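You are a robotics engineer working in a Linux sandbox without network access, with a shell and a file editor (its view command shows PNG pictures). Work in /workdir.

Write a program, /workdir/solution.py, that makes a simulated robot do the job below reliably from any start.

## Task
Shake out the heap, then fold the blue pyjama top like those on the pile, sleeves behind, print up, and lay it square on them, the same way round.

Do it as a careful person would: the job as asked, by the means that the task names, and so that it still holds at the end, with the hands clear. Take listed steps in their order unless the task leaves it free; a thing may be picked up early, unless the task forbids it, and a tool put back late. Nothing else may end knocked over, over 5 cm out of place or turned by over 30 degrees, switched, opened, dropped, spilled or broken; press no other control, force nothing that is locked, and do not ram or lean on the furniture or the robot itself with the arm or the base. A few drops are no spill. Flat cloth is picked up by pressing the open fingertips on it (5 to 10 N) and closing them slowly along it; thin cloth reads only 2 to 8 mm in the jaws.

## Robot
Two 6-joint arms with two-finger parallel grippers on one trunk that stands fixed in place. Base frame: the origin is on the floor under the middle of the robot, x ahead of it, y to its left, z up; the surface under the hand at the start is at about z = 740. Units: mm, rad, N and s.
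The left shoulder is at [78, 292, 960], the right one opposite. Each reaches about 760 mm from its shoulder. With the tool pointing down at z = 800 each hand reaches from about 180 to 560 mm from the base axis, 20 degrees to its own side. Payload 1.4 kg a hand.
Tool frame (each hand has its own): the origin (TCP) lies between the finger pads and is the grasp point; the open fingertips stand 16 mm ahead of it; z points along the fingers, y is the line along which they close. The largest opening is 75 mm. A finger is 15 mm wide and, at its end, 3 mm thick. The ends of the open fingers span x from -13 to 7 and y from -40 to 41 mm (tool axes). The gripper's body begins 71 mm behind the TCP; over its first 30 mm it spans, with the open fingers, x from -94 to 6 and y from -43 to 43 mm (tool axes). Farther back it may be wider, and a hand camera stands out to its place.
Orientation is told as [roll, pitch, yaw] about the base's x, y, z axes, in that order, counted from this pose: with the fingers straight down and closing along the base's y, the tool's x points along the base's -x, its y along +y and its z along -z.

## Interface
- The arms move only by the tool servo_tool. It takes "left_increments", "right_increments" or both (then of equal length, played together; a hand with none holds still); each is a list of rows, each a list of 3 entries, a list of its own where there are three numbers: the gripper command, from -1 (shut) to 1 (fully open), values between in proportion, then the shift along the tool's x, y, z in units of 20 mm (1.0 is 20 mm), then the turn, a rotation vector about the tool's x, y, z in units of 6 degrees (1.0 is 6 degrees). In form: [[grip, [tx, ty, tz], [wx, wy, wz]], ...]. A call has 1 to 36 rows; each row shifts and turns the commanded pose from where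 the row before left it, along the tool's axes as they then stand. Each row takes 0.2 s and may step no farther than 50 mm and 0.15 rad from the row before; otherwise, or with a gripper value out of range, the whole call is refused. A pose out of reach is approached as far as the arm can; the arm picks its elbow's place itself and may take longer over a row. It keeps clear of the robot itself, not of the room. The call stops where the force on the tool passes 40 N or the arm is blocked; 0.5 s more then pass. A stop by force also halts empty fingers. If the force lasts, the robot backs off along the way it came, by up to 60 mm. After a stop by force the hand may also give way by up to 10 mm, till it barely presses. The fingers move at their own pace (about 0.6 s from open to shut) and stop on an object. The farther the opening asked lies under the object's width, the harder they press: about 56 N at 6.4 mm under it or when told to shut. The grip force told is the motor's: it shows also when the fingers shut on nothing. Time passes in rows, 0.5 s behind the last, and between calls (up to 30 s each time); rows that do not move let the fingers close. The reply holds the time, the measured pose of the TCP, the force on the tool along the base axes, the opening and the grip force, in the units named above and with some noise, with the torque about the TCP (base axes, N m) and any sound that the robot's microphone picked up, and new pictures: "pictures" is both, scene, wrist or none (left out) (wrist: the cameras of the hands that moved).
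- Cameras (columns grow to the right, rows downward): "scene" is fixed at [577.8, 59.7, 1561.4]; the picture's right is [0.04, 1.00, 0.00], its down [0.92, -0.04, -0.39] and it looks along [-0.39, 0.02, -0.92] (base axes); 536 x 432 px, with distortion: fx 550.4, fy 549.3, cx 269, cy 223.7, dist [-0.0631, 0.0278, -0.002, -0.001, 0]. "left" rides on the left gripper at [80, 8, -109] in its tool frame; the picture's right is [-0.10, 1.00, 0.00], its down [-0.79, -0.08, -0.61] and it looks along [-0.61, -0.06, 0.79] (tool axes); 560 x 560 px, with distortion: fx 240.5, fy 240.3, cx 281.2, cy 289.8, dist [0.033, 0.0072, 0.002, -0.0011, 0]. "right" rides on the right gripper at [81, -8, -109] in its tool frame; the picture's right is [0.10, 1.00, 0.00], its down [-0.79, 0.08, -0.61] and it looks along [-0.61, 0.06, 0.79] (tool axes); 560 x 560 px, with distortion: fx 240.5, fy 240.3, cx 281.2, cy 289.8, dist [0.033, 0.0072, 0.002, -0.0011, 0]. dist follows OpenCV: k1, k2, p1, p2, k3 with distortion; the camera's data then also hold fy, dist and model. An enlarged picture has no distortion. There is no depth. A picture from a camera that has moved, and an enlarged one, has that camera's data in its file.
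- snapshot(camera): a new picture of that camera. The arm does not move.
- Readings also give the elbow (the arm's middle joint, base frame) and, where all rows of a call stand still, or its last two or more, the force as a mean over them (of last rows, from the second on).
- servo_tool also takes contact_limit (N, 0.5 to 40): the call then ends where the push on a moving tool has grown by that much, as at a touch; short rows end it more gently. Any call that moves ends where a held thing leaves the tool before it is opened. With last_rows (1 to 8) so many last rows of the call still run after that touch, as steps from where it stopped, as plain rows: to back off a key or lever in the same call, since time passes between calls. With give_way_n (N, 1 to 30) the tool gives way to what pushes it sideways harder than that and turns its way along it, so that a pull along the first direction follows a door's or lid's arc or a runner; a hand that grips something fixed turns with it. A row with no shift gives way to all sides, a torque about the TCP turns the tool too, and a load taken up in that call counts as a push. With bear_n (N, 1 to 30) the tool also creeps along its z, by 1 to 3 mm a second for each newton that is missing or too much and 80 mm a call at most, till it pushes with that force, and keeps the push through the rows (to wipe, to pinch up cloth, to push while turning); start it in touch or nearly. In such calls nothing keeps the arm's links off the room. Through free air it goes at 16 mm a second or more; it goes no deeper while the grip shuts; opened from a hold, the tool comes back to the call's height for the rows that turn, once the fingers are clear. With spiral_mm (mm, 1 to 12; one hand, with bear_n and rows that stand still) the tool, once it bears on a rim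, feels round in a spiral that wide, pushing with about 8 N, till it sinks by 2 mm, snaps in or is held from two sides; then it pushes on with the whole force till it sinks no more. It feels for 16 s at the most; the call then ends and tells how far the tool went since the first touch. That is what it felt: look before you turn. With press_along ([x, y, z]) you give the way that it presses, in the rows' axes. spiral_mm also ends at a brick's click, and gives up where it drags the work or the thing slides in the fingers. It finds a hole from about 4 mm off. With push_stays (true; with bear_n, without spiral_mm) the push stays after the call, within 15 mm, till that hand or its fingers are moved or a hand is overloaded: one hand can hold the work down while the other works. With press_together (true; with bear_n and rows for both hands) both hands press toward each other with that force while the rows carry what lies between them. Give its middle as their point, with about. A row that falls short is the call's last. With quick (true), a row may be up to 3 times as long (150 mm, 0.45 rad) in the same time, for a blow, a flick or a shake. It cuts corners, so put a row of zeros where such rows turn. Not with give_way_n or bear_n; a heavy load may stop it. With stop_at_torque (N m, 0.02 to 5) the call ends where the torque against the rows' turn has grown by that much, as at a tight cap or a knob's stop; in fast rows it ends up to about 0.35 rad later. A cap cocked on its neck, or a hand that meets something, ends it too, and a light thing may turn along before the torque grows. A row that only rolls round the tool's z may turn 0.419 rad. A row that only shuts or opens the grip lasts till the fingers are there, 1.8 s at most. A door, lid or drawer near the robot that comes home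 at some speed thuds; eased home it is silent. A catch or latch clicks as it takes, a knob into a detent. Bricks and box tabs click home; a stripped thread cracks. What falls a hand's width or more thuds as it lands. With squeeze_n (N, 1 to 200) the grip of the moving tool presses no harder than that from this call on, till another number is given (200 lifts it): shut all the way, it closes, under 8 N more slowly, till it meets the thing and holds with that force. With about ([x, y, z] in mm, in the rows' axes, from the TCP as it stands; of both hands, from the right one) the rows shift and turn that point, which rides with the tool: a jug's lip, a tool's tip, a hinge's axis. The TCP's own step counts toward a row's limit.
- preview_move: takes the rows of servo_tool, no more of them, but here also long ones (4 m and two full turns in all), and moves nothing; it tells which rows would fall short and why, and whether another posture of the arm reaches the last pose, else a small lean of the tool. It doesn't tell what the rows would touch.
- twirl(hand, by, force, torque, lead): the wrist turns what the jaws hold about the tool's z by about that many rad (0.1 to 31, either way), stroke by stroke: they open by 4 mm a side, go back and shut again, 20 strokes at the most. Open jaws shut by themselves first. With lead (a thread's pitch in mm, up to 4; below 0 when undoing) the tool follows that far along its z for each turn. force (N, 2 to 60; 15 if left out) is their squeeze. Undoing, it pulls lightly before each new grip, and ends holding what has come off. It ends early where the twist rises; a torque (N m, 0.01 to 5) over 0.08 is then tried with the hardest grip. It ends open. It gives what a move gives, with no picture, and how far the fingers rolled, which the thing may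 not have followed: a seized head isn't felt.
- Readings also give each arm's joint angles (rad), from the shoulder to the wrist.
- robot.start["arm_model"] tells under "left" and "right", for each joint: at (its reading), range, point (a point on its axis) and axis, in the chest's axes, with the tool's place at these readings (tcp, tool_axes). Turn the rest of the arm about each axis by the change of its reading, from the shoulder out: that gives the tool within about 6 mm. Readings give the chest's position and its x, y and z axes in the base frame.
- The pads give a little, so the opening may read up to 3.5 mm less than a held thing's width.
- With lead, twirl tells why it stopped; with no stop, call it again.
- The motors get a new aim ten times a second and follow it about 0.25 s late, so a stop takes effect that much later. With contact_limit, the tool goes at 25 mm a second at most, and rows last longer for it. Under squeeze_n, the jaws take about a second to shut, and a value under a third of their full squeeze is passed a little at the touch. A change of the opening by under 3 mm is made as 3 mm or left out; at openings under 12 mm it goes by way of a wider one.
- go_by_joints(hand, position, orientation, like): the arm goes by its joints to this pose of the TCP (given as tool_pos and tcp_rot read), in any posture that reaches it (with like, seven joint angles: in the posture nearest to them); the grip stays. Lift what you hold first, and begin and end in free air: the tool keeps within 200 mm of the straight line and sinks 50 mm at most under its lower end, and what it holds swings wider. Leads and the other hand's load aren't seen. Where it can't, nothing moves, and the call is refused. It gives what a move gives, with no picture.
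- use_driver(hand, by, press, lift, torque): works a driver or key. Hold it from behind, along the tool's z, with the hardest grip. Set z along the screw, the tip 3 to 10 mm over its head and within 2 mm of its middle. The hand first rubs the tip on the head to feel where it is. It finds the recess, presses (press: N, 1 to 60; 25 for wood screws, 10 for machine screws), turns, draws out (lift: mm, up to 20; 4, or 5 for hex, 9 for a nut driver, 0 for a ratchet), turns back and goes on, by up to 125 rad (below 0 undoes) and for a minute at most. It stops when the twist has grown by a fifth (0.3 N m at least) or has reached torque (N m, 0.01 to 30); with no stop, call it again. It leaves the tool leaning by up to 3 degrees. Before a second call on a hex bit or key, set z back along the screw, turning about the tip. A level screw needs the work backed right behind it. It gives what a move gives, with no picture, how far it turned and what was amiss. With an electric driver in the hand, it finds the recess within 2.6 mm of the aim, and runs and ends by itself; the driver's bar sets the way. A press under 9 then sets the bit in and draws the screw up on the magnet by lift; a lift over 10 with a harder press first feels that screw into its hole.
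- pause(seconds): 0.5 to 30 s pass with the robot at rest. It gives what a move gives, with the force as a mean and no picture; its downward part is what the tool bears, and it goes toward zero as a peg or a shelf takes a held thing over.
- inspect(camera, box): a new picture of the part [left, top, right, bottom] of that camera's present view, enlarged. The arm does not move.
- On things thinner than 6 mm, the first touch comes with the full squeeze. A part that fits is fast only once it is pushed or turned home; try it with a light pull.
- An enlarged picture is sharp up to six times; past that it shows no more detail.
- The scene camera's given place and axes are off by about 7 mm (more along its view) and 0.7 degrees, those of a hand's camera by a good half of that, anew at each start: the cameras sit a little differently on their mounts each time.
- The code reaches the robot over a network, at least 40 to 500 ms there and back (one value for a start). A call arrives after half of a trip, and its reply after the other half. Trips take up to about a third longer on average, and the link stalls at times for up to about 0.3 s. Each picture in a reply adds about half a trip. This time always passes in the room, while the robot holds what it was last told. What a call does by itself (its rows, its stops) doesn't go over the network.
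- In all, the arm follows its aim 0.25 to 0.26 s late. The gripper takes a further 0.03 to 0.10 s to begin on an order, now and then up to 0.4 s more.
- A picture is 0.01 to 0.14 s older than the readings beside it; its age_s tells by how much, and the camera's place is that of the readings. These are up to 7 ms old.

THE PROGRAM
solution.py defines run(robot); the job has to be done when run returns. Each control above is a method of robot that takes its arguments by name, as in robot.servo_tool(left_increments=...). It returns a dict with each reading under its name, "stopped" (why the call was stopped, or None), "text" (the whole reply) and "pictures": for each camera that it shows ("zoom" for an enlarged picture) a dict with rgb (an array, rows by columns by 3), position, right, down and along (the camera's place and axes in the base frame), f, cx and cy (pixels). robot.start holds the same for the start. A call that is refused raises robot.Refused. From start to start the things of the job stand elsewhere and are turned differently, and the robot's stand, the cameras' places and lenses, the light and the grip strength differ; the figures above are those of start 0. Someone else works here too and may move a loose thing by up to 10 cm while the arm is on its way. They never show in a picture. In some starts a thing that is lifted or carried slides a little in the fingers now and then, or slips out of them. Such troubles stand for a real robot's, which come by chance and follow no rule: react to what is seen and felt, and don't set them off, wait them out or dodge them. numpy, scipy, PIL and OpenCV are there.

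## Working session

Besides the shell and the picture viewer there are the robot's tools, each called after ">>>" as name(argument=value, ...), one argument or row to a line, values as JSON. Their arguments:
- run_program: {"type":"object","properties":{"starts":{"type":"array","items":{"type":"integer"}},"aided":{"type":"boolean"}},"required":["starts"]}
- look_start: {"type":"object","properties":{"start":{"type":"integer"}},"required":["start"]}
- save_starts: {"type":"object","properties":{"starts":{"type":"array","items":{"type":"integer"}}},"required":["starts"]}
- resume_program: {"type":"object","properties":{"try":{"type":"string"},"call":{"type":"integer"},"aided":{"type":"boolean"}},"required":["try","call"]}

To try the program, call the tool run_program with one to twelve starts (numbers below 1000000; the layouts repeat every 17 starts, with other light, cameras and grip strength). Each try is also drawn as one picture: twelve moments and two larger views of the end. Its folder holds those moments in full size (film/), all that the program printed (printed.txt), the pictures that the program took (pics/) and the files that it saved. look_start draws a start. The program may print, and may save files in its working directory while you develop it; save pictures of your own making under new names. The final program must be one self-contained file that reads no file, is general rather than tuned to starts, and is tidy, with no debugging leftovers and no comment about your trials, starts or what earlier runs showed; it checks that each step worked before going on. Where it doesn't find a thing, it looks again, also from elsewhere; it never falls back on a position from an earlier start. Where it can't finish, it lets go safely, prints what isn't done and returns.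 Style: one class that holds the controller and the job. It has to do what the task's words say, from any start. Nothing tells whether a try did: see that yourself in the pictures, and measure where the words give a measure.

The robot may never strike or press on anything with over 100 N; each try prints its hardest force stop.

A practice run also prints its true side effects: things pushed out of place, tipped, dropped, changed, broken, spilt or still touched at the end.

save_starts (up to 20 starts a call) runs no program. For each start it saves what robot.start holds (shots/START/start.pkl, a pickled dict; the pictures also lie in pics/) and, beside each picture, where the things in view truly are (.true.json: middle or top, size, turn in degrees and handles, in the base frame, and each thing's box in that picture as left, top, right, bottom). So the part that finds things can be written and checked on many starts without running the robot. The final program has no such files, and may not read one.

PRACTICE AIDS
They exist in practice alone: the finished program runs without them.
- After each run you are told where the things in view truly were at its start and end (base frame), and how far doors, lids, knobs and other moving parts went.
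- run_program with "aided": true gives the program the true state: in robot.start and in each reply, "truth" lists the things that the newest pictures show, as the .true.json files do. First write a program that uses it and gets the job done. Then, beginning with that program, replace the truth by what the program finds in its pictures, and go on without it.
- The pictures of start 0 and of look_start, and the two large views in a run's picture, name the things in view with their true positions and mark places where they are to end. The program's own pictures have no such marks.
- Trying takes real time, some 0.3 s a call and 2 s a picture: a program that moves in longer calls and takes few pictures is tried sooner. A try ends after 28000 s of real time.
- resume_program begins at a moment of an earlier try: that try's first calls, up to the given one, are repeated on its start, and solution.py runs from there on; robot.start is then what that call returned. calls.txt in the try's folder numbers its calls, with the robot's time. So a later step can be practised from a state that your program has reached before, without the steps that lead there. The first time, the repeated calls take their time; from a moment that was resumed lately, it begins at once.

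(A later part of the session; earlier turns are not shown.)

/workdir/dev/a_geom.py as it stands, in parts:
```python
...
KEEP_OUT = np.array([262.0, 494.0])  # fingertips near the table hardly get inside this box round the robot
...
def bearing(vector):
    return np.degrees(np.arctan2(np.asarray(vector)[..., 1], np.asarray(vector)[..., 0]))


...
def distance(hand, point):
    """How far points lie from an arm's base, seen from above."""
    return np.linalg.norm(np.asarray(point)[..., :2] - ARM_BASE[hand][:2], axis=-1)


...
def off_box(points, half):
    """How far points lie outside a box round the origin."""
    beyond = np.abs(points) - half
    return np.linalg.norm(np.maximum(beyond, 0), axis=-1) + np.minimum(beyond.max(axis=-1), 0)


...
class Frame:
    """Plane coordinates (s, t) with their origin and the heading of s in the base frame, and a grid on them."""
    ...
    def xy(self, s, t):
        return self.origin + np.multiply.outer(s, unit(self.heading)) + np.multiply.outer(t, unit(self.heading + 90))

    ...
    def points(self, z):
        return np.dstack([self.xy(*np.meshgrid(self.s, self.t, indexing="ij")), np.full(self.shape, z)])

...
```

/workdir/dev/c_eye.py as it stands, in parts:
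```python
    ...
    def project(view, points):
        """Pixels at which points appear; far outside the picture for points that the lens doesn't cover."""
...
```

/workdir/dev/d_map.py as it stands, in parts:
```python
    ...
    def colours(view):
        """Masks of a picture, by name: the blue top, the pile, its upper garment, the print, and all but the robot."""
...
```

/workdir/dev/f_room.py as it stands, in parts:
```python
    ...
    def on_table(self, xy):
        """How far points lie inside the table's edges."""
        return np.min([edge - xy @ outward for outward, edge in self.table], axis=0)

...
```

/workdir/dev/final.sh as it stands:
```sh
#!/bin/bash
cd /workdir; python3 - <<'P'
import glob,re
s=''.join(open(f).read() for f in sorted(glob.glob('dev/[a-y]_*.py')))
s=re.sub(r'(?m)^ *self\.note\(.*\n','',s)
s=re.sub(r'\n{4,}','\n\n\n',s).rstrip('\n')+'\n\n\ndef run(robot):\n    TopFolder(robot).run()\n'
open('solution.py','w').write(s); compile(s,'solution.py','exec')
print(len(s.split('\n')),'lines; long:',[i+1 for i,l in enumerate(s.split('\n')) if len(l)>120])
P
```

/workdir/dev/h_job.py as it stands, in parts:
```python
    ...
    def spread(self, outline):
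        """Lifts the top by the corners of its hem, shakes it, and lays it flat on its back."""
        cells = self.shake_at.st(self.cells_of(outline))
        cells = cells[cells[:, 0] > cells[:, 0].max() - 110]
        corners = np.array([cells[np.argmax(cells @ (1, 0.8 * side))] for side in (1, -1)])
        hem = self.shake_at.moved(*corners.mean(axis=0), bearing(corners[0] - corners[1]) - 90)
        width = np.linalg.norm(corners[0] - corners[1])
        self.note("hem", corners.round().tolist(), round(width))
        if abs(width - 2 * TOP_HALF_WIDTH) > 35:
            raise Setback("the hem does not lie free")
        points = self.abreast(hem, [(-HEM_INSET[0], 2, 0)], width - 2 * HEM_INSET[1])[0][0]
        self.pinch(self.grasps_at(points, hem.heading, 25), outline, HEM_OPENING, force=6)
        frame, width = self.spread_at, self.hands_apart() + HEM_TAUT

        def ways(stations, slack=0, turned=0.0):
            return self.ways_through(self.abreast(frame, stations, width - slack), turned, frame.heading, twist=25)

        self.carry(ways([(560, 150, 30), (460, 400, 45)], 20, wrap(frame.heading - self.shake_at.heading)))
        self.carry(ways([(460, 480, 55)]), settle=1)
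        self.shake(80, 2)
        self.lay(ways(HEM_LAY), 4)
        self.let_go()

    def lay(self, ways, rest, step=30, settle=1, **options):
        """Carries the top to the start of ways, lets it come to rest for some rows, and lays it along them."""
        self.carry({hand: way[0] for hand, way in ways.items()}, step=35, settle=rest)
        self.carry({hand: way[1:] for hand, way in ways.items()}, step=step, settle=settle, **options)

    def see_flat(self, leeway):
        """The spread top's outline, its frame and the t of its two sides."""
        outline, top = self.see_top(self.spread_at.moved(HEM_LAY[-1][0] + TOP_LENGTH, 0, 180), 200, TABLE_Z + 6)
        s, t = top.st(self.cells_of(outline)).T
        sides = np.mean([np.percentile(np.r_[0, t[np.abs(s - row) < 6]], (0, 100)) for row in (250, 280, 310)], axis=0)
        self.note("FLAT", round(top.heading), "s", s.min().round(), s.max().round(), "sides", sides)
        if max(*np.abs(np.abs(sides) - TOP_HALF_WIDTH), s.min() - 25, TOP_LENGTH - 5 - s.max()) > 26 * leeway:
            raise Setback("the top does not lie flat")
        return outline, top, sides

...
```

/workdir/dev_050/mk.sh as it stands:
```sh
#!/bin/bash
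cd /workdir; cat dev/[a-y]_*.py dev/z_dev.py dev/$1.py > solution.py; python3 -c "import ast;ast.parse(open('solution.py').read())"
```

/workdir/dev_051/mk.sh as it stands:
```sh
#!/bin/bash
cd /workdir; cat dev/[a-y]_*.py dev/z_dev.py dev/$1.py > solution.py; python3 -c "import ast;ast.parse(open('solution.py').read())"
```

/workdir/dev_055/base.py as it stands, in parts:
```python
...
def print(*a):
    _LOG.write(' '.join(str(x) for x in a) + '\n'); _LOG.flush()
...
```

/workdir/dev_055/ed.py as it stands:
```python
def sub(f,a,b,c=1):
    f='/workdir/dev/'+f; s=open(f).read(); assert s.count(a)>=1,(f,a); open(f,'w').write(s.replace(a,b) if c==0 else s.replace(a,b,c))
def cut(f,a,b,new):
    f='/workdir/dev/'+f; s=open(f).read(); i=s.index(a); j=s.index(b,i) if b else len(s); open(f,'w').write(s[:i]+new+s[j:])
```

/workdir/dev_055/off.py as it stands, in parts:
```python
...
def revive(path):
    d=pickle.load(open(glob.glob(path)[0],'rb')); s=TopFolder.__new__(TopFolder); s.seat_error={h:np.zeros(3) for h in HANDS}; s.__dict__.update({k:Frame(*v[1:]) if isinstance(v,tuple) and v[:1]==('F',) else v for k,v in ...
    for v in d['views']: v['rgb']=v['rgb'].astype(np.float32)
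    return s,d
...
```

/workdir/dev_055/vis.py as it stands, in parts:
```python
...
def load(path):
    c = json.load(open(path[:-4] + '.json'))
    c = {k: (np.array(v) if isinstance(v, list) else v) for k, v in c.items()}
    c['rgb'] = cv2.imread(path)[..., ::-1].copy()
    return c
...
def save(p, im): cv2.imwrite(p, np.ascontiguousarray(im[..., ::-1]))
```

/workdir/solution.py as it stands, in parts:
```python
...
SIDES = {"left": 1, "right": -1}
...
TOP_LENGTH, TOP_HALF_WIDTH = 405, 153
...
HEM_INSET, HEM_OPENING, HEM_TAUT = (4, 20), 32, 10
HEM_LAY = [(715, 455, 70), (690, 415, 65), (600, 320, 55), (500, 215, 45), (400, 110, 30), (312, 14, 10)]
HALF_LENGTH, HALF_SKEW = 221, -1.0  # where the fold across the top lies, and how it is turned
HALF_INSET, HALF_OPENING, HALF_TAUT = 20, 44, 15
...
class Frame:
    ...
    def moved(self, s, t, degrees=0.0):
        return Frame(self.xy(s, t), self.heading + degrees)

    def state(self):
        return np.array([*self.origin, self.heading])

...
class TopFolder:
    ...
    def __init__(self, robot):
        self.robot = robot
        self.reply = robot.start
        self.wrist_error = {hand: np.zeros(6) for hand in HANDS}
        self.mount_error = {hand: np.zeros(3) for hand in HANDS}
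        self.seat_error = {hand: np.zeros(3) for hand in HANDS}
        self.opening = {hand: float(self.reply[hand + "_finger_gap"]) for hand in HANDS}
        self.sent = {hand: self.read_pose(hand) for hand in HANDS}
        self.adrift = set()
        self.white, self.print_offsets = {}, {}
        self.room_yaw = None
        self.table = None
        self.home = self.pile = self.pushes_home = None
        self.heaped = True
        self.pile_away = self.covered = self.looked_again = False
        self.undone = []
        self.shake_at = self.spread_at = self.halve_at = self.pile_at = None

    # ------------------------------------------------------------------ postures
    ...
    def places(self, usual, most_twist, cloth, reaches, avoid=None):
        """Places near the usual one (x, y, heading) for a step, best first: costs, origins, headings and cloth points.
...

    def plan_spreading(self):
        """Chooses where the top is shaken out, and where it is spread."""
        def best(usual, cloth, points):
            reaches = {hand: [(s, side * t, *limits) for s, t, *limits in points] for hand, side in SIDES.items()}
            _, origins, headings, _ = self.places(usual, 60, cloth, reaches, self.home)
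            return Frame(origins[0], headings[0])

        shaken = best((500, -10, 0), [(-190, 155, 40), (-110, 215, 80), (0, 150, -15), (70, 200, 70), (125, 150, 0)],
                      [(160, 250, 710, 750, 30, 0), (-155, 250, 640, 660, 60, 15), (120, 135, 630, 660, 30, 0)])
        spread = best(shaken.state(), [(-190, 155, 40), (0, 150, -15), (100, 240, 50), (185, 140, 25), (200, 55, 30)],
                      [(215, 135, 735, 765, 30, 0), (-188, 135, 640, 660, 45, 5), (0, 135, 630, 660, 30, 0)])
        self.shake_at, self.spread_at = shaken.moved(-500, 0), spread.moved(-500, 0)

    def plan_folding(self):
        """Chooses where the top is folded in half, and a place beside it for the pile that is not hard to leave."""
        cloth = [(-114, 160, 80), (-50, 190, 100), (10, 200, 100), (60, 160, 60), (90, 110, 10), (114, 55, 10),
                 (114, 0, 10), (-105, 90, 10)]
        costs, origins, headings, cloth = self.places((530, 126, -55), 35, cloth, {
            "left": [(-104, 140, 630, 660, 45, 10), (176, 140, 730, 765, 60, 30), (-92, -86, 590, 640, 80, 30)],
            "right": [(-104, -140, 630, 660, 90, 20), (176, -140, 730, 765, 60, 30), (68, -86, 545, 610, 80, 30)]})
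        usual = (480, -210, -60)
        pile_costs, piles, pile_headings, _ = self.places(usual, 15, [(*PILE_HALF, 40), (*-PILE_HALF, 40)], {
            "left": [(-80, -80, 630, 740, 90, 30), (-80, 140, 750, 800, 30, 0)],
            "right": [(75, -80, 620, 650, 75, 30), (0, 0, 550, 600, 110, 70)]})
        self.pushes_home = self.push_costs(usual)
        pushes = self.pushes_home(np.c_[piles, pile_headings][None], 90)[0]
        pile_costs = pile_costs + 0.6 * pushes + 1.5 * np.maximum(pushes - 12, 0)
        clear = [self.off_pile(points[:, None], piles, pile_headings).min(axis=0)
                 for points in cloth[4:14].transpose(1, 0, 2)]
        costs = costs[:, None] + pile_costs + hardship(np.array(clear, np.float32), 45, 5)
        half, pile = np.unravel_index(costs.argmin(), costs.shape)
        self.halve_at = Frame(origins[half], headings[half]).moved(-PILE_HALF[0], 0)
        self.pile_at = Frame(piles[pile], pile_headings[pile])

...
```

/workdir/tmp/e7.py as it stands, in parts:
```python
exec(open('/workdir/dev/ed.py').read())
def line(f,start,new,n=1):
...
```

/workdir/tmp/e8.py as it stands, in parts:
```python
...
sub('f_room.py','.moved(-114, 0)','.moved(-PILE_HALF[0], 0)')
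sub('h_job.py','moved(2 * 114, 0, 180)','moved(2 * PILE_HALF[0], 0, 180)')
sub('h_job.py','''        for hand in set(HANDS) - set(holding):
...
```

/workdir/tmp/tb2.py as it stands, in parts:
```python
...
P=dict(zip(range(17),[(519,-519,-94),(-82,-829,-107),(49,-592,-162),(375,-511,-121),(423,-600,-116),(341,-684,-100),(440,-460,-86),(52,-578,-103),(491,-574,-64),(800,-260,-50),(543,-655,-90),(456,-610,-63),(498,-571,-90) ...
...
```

View /workdir/tmp/a.png

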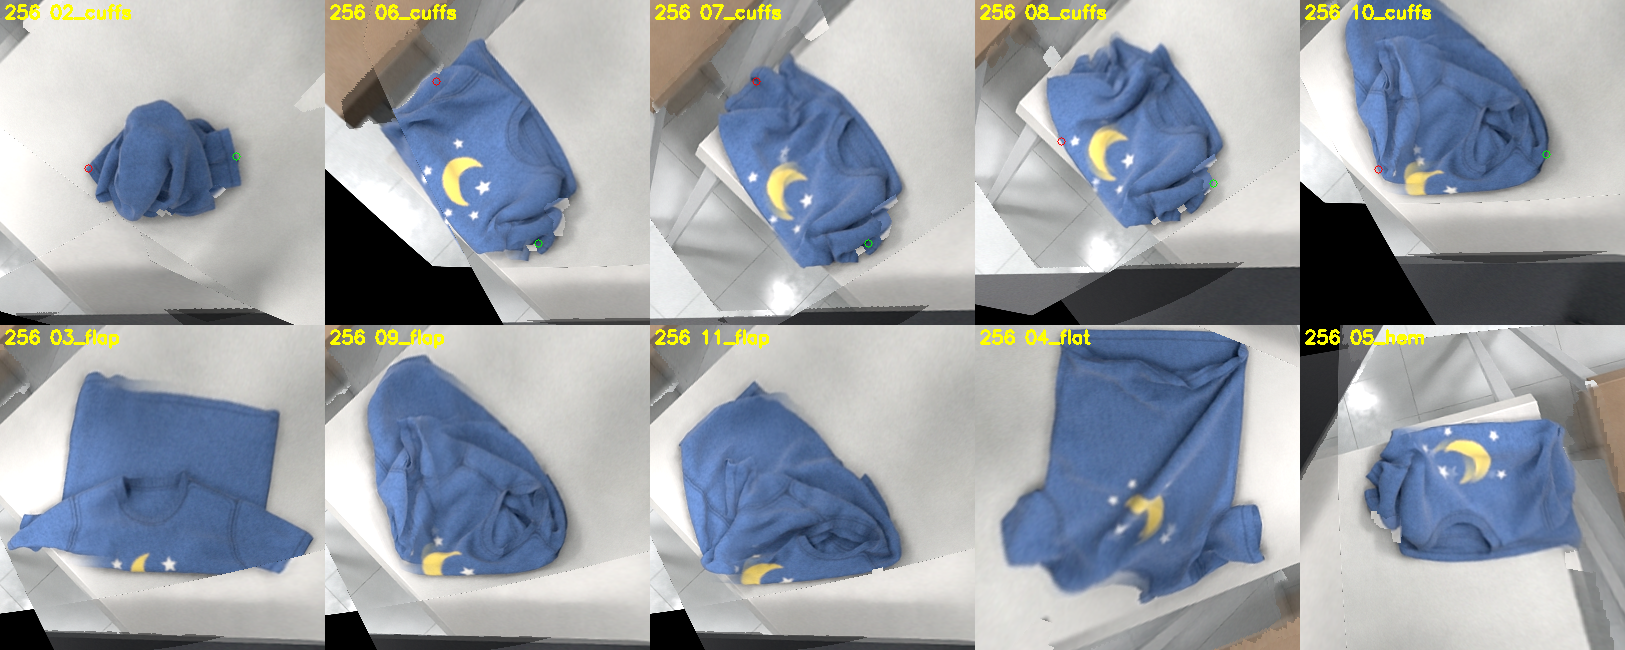

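```bash
cd /workdir && export OMP_NUM_THREADS=1 && bash dev/mk.sh exp24 && cat > tmp/l1.py <<'P'
exec(open('/workdir/dev/off.py').read())
s,d=revive('runs/056_start256/04_flat.pkl')
print('yaw',s.room_yaw,[(np.round(bearing(u)),round(e)) for u,e in s.table])
g=Frame((0,0),0,(100,900),(-750,250),1.25); P=g.points(742); acc=0;W=0
for f in ('04_flat','02_cuffs','03_flap'):
    s_,d=revive(f'runs/056_start256/{f}.pkl')
    for v in d['views']:
        u,w=s.project(v,P); ok=cv2.remap(s.colours(v)['clear'].astype(np.uint8),u,w,cv2.INTER_NEAREST)*1e9/np.linalg.norm(P-v['position'],axis=-1)**3*(3 if f=='04_flat' else 1); ok=(ok/10)**16+1e-60*(u>0)
        acc=acc+cv2.remap(v['rgb'],u,w,cv2.INTER_CUBIC)*ok[...,None]; W=W+ok
im=((acc/np.maximum(W,1e-90)[...,None]).clip(0,2)**0.8*235).clip(0,255).astype(np.uint8)
im[np.abs(s.on_table(P[...,:2]))<1]=(255,0,0); im[np.abs(off_box(P[...,:2],KEEP_OUT))<1]=(0,160,0)
for r in (640,735): im[np.abs(distance('left',P)-r)<.7]=(255,0,255)
F=s.spread_at; c=lambda p:(int((p[1]+750)/1.25),int((p[0]-100)/1.25))
pts=[(312,153),(685,140),(700,55),(700,-55),(685,-140),(312,-153)]
cv2.polylines(im,[np.array([c(F.xy(*p)) for p in pts])],True,(255,255,0),1)
print([round(float(s.on_table(F.xy(*p)))) for p in pts],[round(float(off_box(F.xy(312,t),KEEP_OUT))) for t in (135,-135)],[round(float(distance('left',F.xy(a,135)))) for a in (312,715)])
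save('tmp/a.png',im[::-1,::-1])
P
python3 tmp/l1.py; grep -n "^t " runs/056_start256/log.txt | sed -n 34,50p | cut -c1-170
```

```text
yaw 45.752529017052254 [(np.float64(46.0), 343), (np.float64(136.0), -268), (np.float64(-134.0), 810), (np.float64(-44.0), 973)]
[90, -5, 23, 75, 129, 346] [19, 99] [591, 743]
48:t 124.3 real 523  | l [ 465 -160  780] e[ 3 -3 11] F[ 2 -2  1] g43.9 | r [ 562 -419  781] e[3 8 5] F[-12   4   2] g43.5
49:t 125.8 real 529  | l [ 463 -158  746] e[ 3 -3 12] F[ 0 -1  1] g43.9 | r [ 560 -425  747] e[ 4  5 13] F[-4  2  4] g43.5
50:t 132.0 real 572  | l [ 463 -158  724] e[ 12 -16  33] F[-2  0  5] g0.0 | r [ 560 -425  731] e[ 8  3 28] F[-6  2  7] g4.1
52:t 133.1 real 580  | l [ 463 -158  724] e[ 13 -15  33] F[0 1 4] g43.5
53:t 134.5 real 592  | l [ 473 -175  828] e[  1   4 -11] F[10 -9 -1] g51.3
54:t 136.0 real 602  | l [ 469 -167  780] e[ 4 -2 15] F[-2  1  2] g51.3
55:t 137.4 real 613  | l [ 466 -166  746] e[ 4 -1 13] F[-1  0  2] g51.3
56:t 140.1 real 631  | l [ 466 -166  719] e[ 17 -15  36] F[-2  3  6] g1.7
57:t 142.9 real 651  | l [ 458 -167 1044] e[  2   0 -16] F[-4  6 -5] g1.7 | r [ 563 -416 1046] e[ 0  4 -9] F[11 -2  5] g4.1
58:t 143.9 real 657  | l [ 458 -167 1044] e[2 1 9] F[-7  7 -3] g1.7 | r [ 563 -416 1046] e[0 3 5] F[-9  4 -6] g4.1
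59:t 147.1 real 674  | l [ 654 -154  995] e[-1  3  1] F[-6  3  0] g1.7 | r [ 447 -329 1006] e[-1  1 -3] F[ 4 -1  2] g4.1
60:t 151.4 real 697  | l [481  60 765] e[ 1 -2  2] F[1 0 0] g1.7 | r [ 271 -123  771] e[ 2 -1  6] F[-1 -7 14] g3.7
61:t 152.4 real 703  | l [481  60 765] e[ 1 -2  2] F[ 1 -1 -1] g25.5 | r [ 271 -123  771] e[10 -3 12] F[-2 -8 17] g25.5
62:t 154.1 real 711  | l [484  54 839] e[1 1 4] F[-8  6 -1] g25.5 | r [ 275 -115  846] e[-5 -2 -4] F[ 0  0 -4] g25.8
63:t 158.3 real 717  | l [ 265   80 1110] e[ 2 -4 -5] F[ 1  1 -2] g25.5 | r [ 239 -211 1110] e[ 0  3 -3] F[ 0 -1 -4] g25.8
67:t 160.0 real 719  | l [ 265   80 1110] e[ 2 -3 -5] F[ 1  1 -2] g39.4 | r [ 239 -211 1110] e[ 0  2 -3] F[ 0  0 -2] g39.8
68:t 160.9 real 720  | l [ 265   80 1111] e[ 2 -3 -5] F[ 0  1 -2] g39.4 | r [ 239 -211 1111] e[-1  2 -3] F[-1  1 -3] g39.8
```

View /workdir/tmp/a.png

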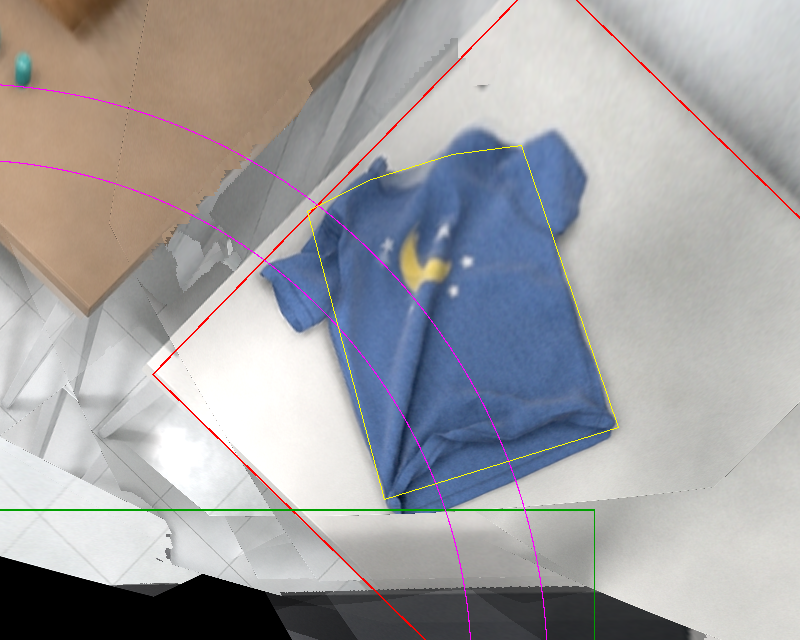

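```bash
cd /workdir && export OMP_NUM_THREADS=1 && cat tmp/lay17.py; python3 - <<'P'
exec(open('/workdir/dev/ed.py').read())
import glob
F=[f[4:] for f in glob.glob('dev/[a-y]_*.py') if 'def plan_spreading' in open(f).read()][0]
cut(F,'    def plan_spreading(self):','    def plan_folding','''    def plan_spreading(self):
        """Chooses where the top is shaken out, where it is spread, and how much of its hem is left slack there."""
        def best(usual, cloth, points):
            reaches = {hand: [(s, side * t, *limits) for s, t, *limits in points] for hand, side in SIDES.items()}
            costs, origins, headings, _ = self.places(usual, 60, cloth, reaches, self.home)
            return costs[0], Frame(origins[0], headings[0])

        def spread_with(slack):
            cost, frame = best(shaken.state(), [(slack - 190, 155, 40), (0, 150, -15), (100, 240, 50), (185, 140, 25),
                                                (200, 55, 30), (185, 200, 70)],
                               [(215, 135, 735, 765, 30, 0), (slack - 188, 135, 640, 660, 45, 5),
                                (0, 135, 630, 660, 30, 0)])
            return cost + slack / 5, slack, frame.moved(-500, 0)

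        _, shaken = best((500, -10, 0),
                         [(-190, 155, 40), (-110, 215, 80), (0, 150, -15), (70, 200, 70), (125, 150, 0)],
                         [(160, 250, 710, 750, 30, 0), (-155, 250, 640, 660, 60, 15), (120, 135, 630, 660, 30, 0)])
        self.shake_at = shaken.moved(-500, 0)
        _, self.hem_slack, self.spread_at = min(map(spread_with, HEM_SLACKS))

''')
A=[f[4:] for f in glob.glob('dev/[a-y]_*.py') if 'HEM_LAY = [' in open(f).read()][0]
sub(A,'HALF_LENGTH, HALF_SKEW','HEM_SLACKS = (0, 50)  # how far short of its end that way may stop where room is scarce\nHALF_LENGTH, HALF_SKEW')
B=[f[4:] for f in glob.glob('dev/[a-y]_*.py') if 'self.undone = []' in open(f).read()][0]
sub(B,"        self.undone = []\n","        self.undone = []\n        self.hem_slack = 0\n")
sub('h_job.py',"        self.lay(ways(HEM_LAY), 4)\n","        self.lay(ways([(max(s, HEM_LAY[-1][0] + self.hem_slack), *rest) for s, *rest in HEM_LAY]), 4)\n")
sub('h_job.py',"""        if max(*np.abs(np.abs(sides) - TOP_HALF_WIDTH), s.min() - 25, TOP_LENGTH - 5 - s.max()) > 26 * leeway:
""","""        lacking = TOP_LENGTH - 5 - self.hem_slack - s.max()
        if max(*np.abs(np.abs(sides) - TOP_HALF_WIDTH), s.min() - 25, lacking) > 26 * leeway:
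""")
P
grep -n "lacking = TOP" -B6 -A5 dev/h_job.py | cut -c1-160; cat > tmp/sp17.py <<'P'
import pickle,numpy as np,sys
LY=pickle.load(open('/workdir/tmp/layouts.pkl','rb'))
out={}
for name in ('dev_055/solution.py','solution.py'):
    G={}; exec(open(name).read(),G); T=G['TopFolder']; Frame=G['Frame']
    for k in range(17):
        s=T.__new__(T); s.table=LY[k]['table']; s.home=Frame(LY[k]['home'],LY[k]['home'][2]); s.plan_spreading(); F=s.spread_at
        out.setdefault(k,[]).append('%s %3d slack %2d shoulders %s'%(F.xy(500,0).round(),F.heading,getattr(s,'hem_slack',0),[round(float(s.on_table(F.xy(685,t)))) for t in (200,140,-140)]))
for k,v in out.items(): print(k,' | '.join(v) if v[0]!=v[1] else v[0]+' same')
P
bash dev/final.sh; python3 tmp/sp17.py
```

```text
exec(open('/workdir/dev/off.py').read())
LY=pickle.load(open('tmp/layouts.pkl','rb'))
for k in eval(sys.argv[1]):
    s,d=revive(f'tmp/sv{k}.pkl'); s.table=LY[k]['table']; h=LY[k]['home']; s.home=Frame(h,h[2]); s.note=lambda *a:print(a[1],end=' '); s.plan_layout()
    print(k,*[(F.origin.round(),round(F.heading)) for F in (s.shake_at.moved(500,0),s.spread_at.moved(500,0),s.halve_at.moved(114,0),s.pile_at)],s.pushes_home(np.array([[[*s.pile_at.origin,s.pile_at.heading]]]),90))
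110-    def see_flat(self, leeway):
111-        """The spread top's outline, its frame and the t of its two sides."""
112-        outline, top = self.see_top(self.spread_at.moved(HEM_LAY[-1][0] + TOP_LENGTH, 0, 180), 200, TABLE_Z + 6)
113-        s, t = top.st(self.cells_of(outline)).T
114-        sides = np.mean([np.percentile(np.r_[0, t[np.abs(s - row) < 6]], (0, 100)) for row in (250, 280, 310)], axis=0)
115-        self.note("FLAT", round(top.heading), "s", s.min().round(), s.max().round(), "sides", sides)
116:        lacking = TOP_LENGTH - 5 - self.hem_slack - s.max()
117-        if max(*np.abs(np.abs(sides) - TOP_HALF_WIDTH), s.min() - 25, lacking) > 26 * leeway:
118-            raise Setback("the top does not lie flat")
119-        return outline, top, sides
120-
121-    def halve(self, leeway):
1656 lines; long: []
0 [500. -10.]   0 slack  0 shoulders [216, 221, 223] same
1 [ 500. -322.]  17 slack  0 shoulders [-44, -15, 120] | [ 440. -298.]   2 slack 50 shoulders [-33, 8, 202]
2 [512. -22.]  -1 slack  0 shoulders [-22, 21, 215] | [500. -46.]  -3 slack  0 shoulders [3, 48, 206]
3 [500. -10.]   0 slack  0 shoulders [186, 186, 184] same
4 [500. -10.]   0 slack  0 shoulders [102, 162, 243] same
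5 [500. -10.]   0 slack  0 shoulders [167, 175, 175] same
6 [500. -10.]   0 slack  0 shoulders [249, 288, 287] same
7 [500. -22.]  -1 slack  0 shoulders [91, 135, 219] same
8 [500. -10.]   0 slack  0 shoulders [145, 205, 229] same
9 [548. 110.]  -4 slack  0 shoulders [178, 224, 264] | [536. 122.]  -3 slack  0 shoulders [178, 223, 268]
10 [500. -10.]   0 slack  0 shoulders [162, 222, 298] same
11 [500. -10.]   0 slack  0 shoulders [150, 181, 180] same
12 [500. -10.]   0 slack  0 shoulders [205, 265, 274] same
13 [500. -10.]   0 slack  0 shoulders [156, 216, 292] same
14 [500. -10.]   0 slack  0 shoulders [152, 189, 182] same
15 [500. -10.]   0 slack  0 shoulders [132, 132, 131] same
16 [512. -94.]  -2 slack  0 shoulders [-14, 31, 216] | [ 500. -106.]  -3 slack  0 shoulders [3, 49, 215]
```

```bash
cd /workdir; ls; ls dev; cat dev/final.sh dev/mk.sh; wc -l solution.py
```

```text
dev
dev_050
dev_051
dev_053
dev_054
dev_055
log.txt
old
pics
runs
shots
solution.py
start0
tmp
a_geom.py
b_arm.py
base.py
c_eye.py
d_map.py
e_hand.py
ed.py
exp10.py
exp11.py
exp12.py
exp13.py
exp14.py
exp15.py
exp16.py
exp17.py
exp18.py
exp19.py
exp20.py
exp21.py
exp22.py
exp23.py
exp24.py
f_room.py
fake.py
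final.sh
fitcal.py
fitcal2.py
fitcal3.py
fitgap.py
g_pile.py
h_job.py
kin.py
manh.py
mk.sh
off.py
probe3.py
probe4.py
push1.py
sfm.py
show.py
st.py
stage.py
vis.py
z_dev.py
#!/bin/bash
cd /workdir; python3 - <<'P'
import glob,re
s=''.join(open(f).read() for f in sorted(glob.glob('dev/[a-y]_*.py')))
s=re.sub(r'(?m)^ *self\.note\(.*\n','',s)
s=re.sub(r'\n{4,}','\n\n\n',s).rstrip('\n')+'\n\n\ndef run(robot):\n    TopFolder(robot).run()\n'
open('solution.py','w').write(s); compile(s,'solution.py','exec')
print(len(s.split('\n')),'lines; long:',[i+1 for i,l in enumerate(s.split('\n')) if len(l)>120])
P
#!/bin/bash
cd /workdir; cat dev/[a-y]_*.py dev/z_dev.py dev/$1.py > solution.py; python3 -c "import ast;ast.parse(open('solution.py').read())"
1655 solution.py
```

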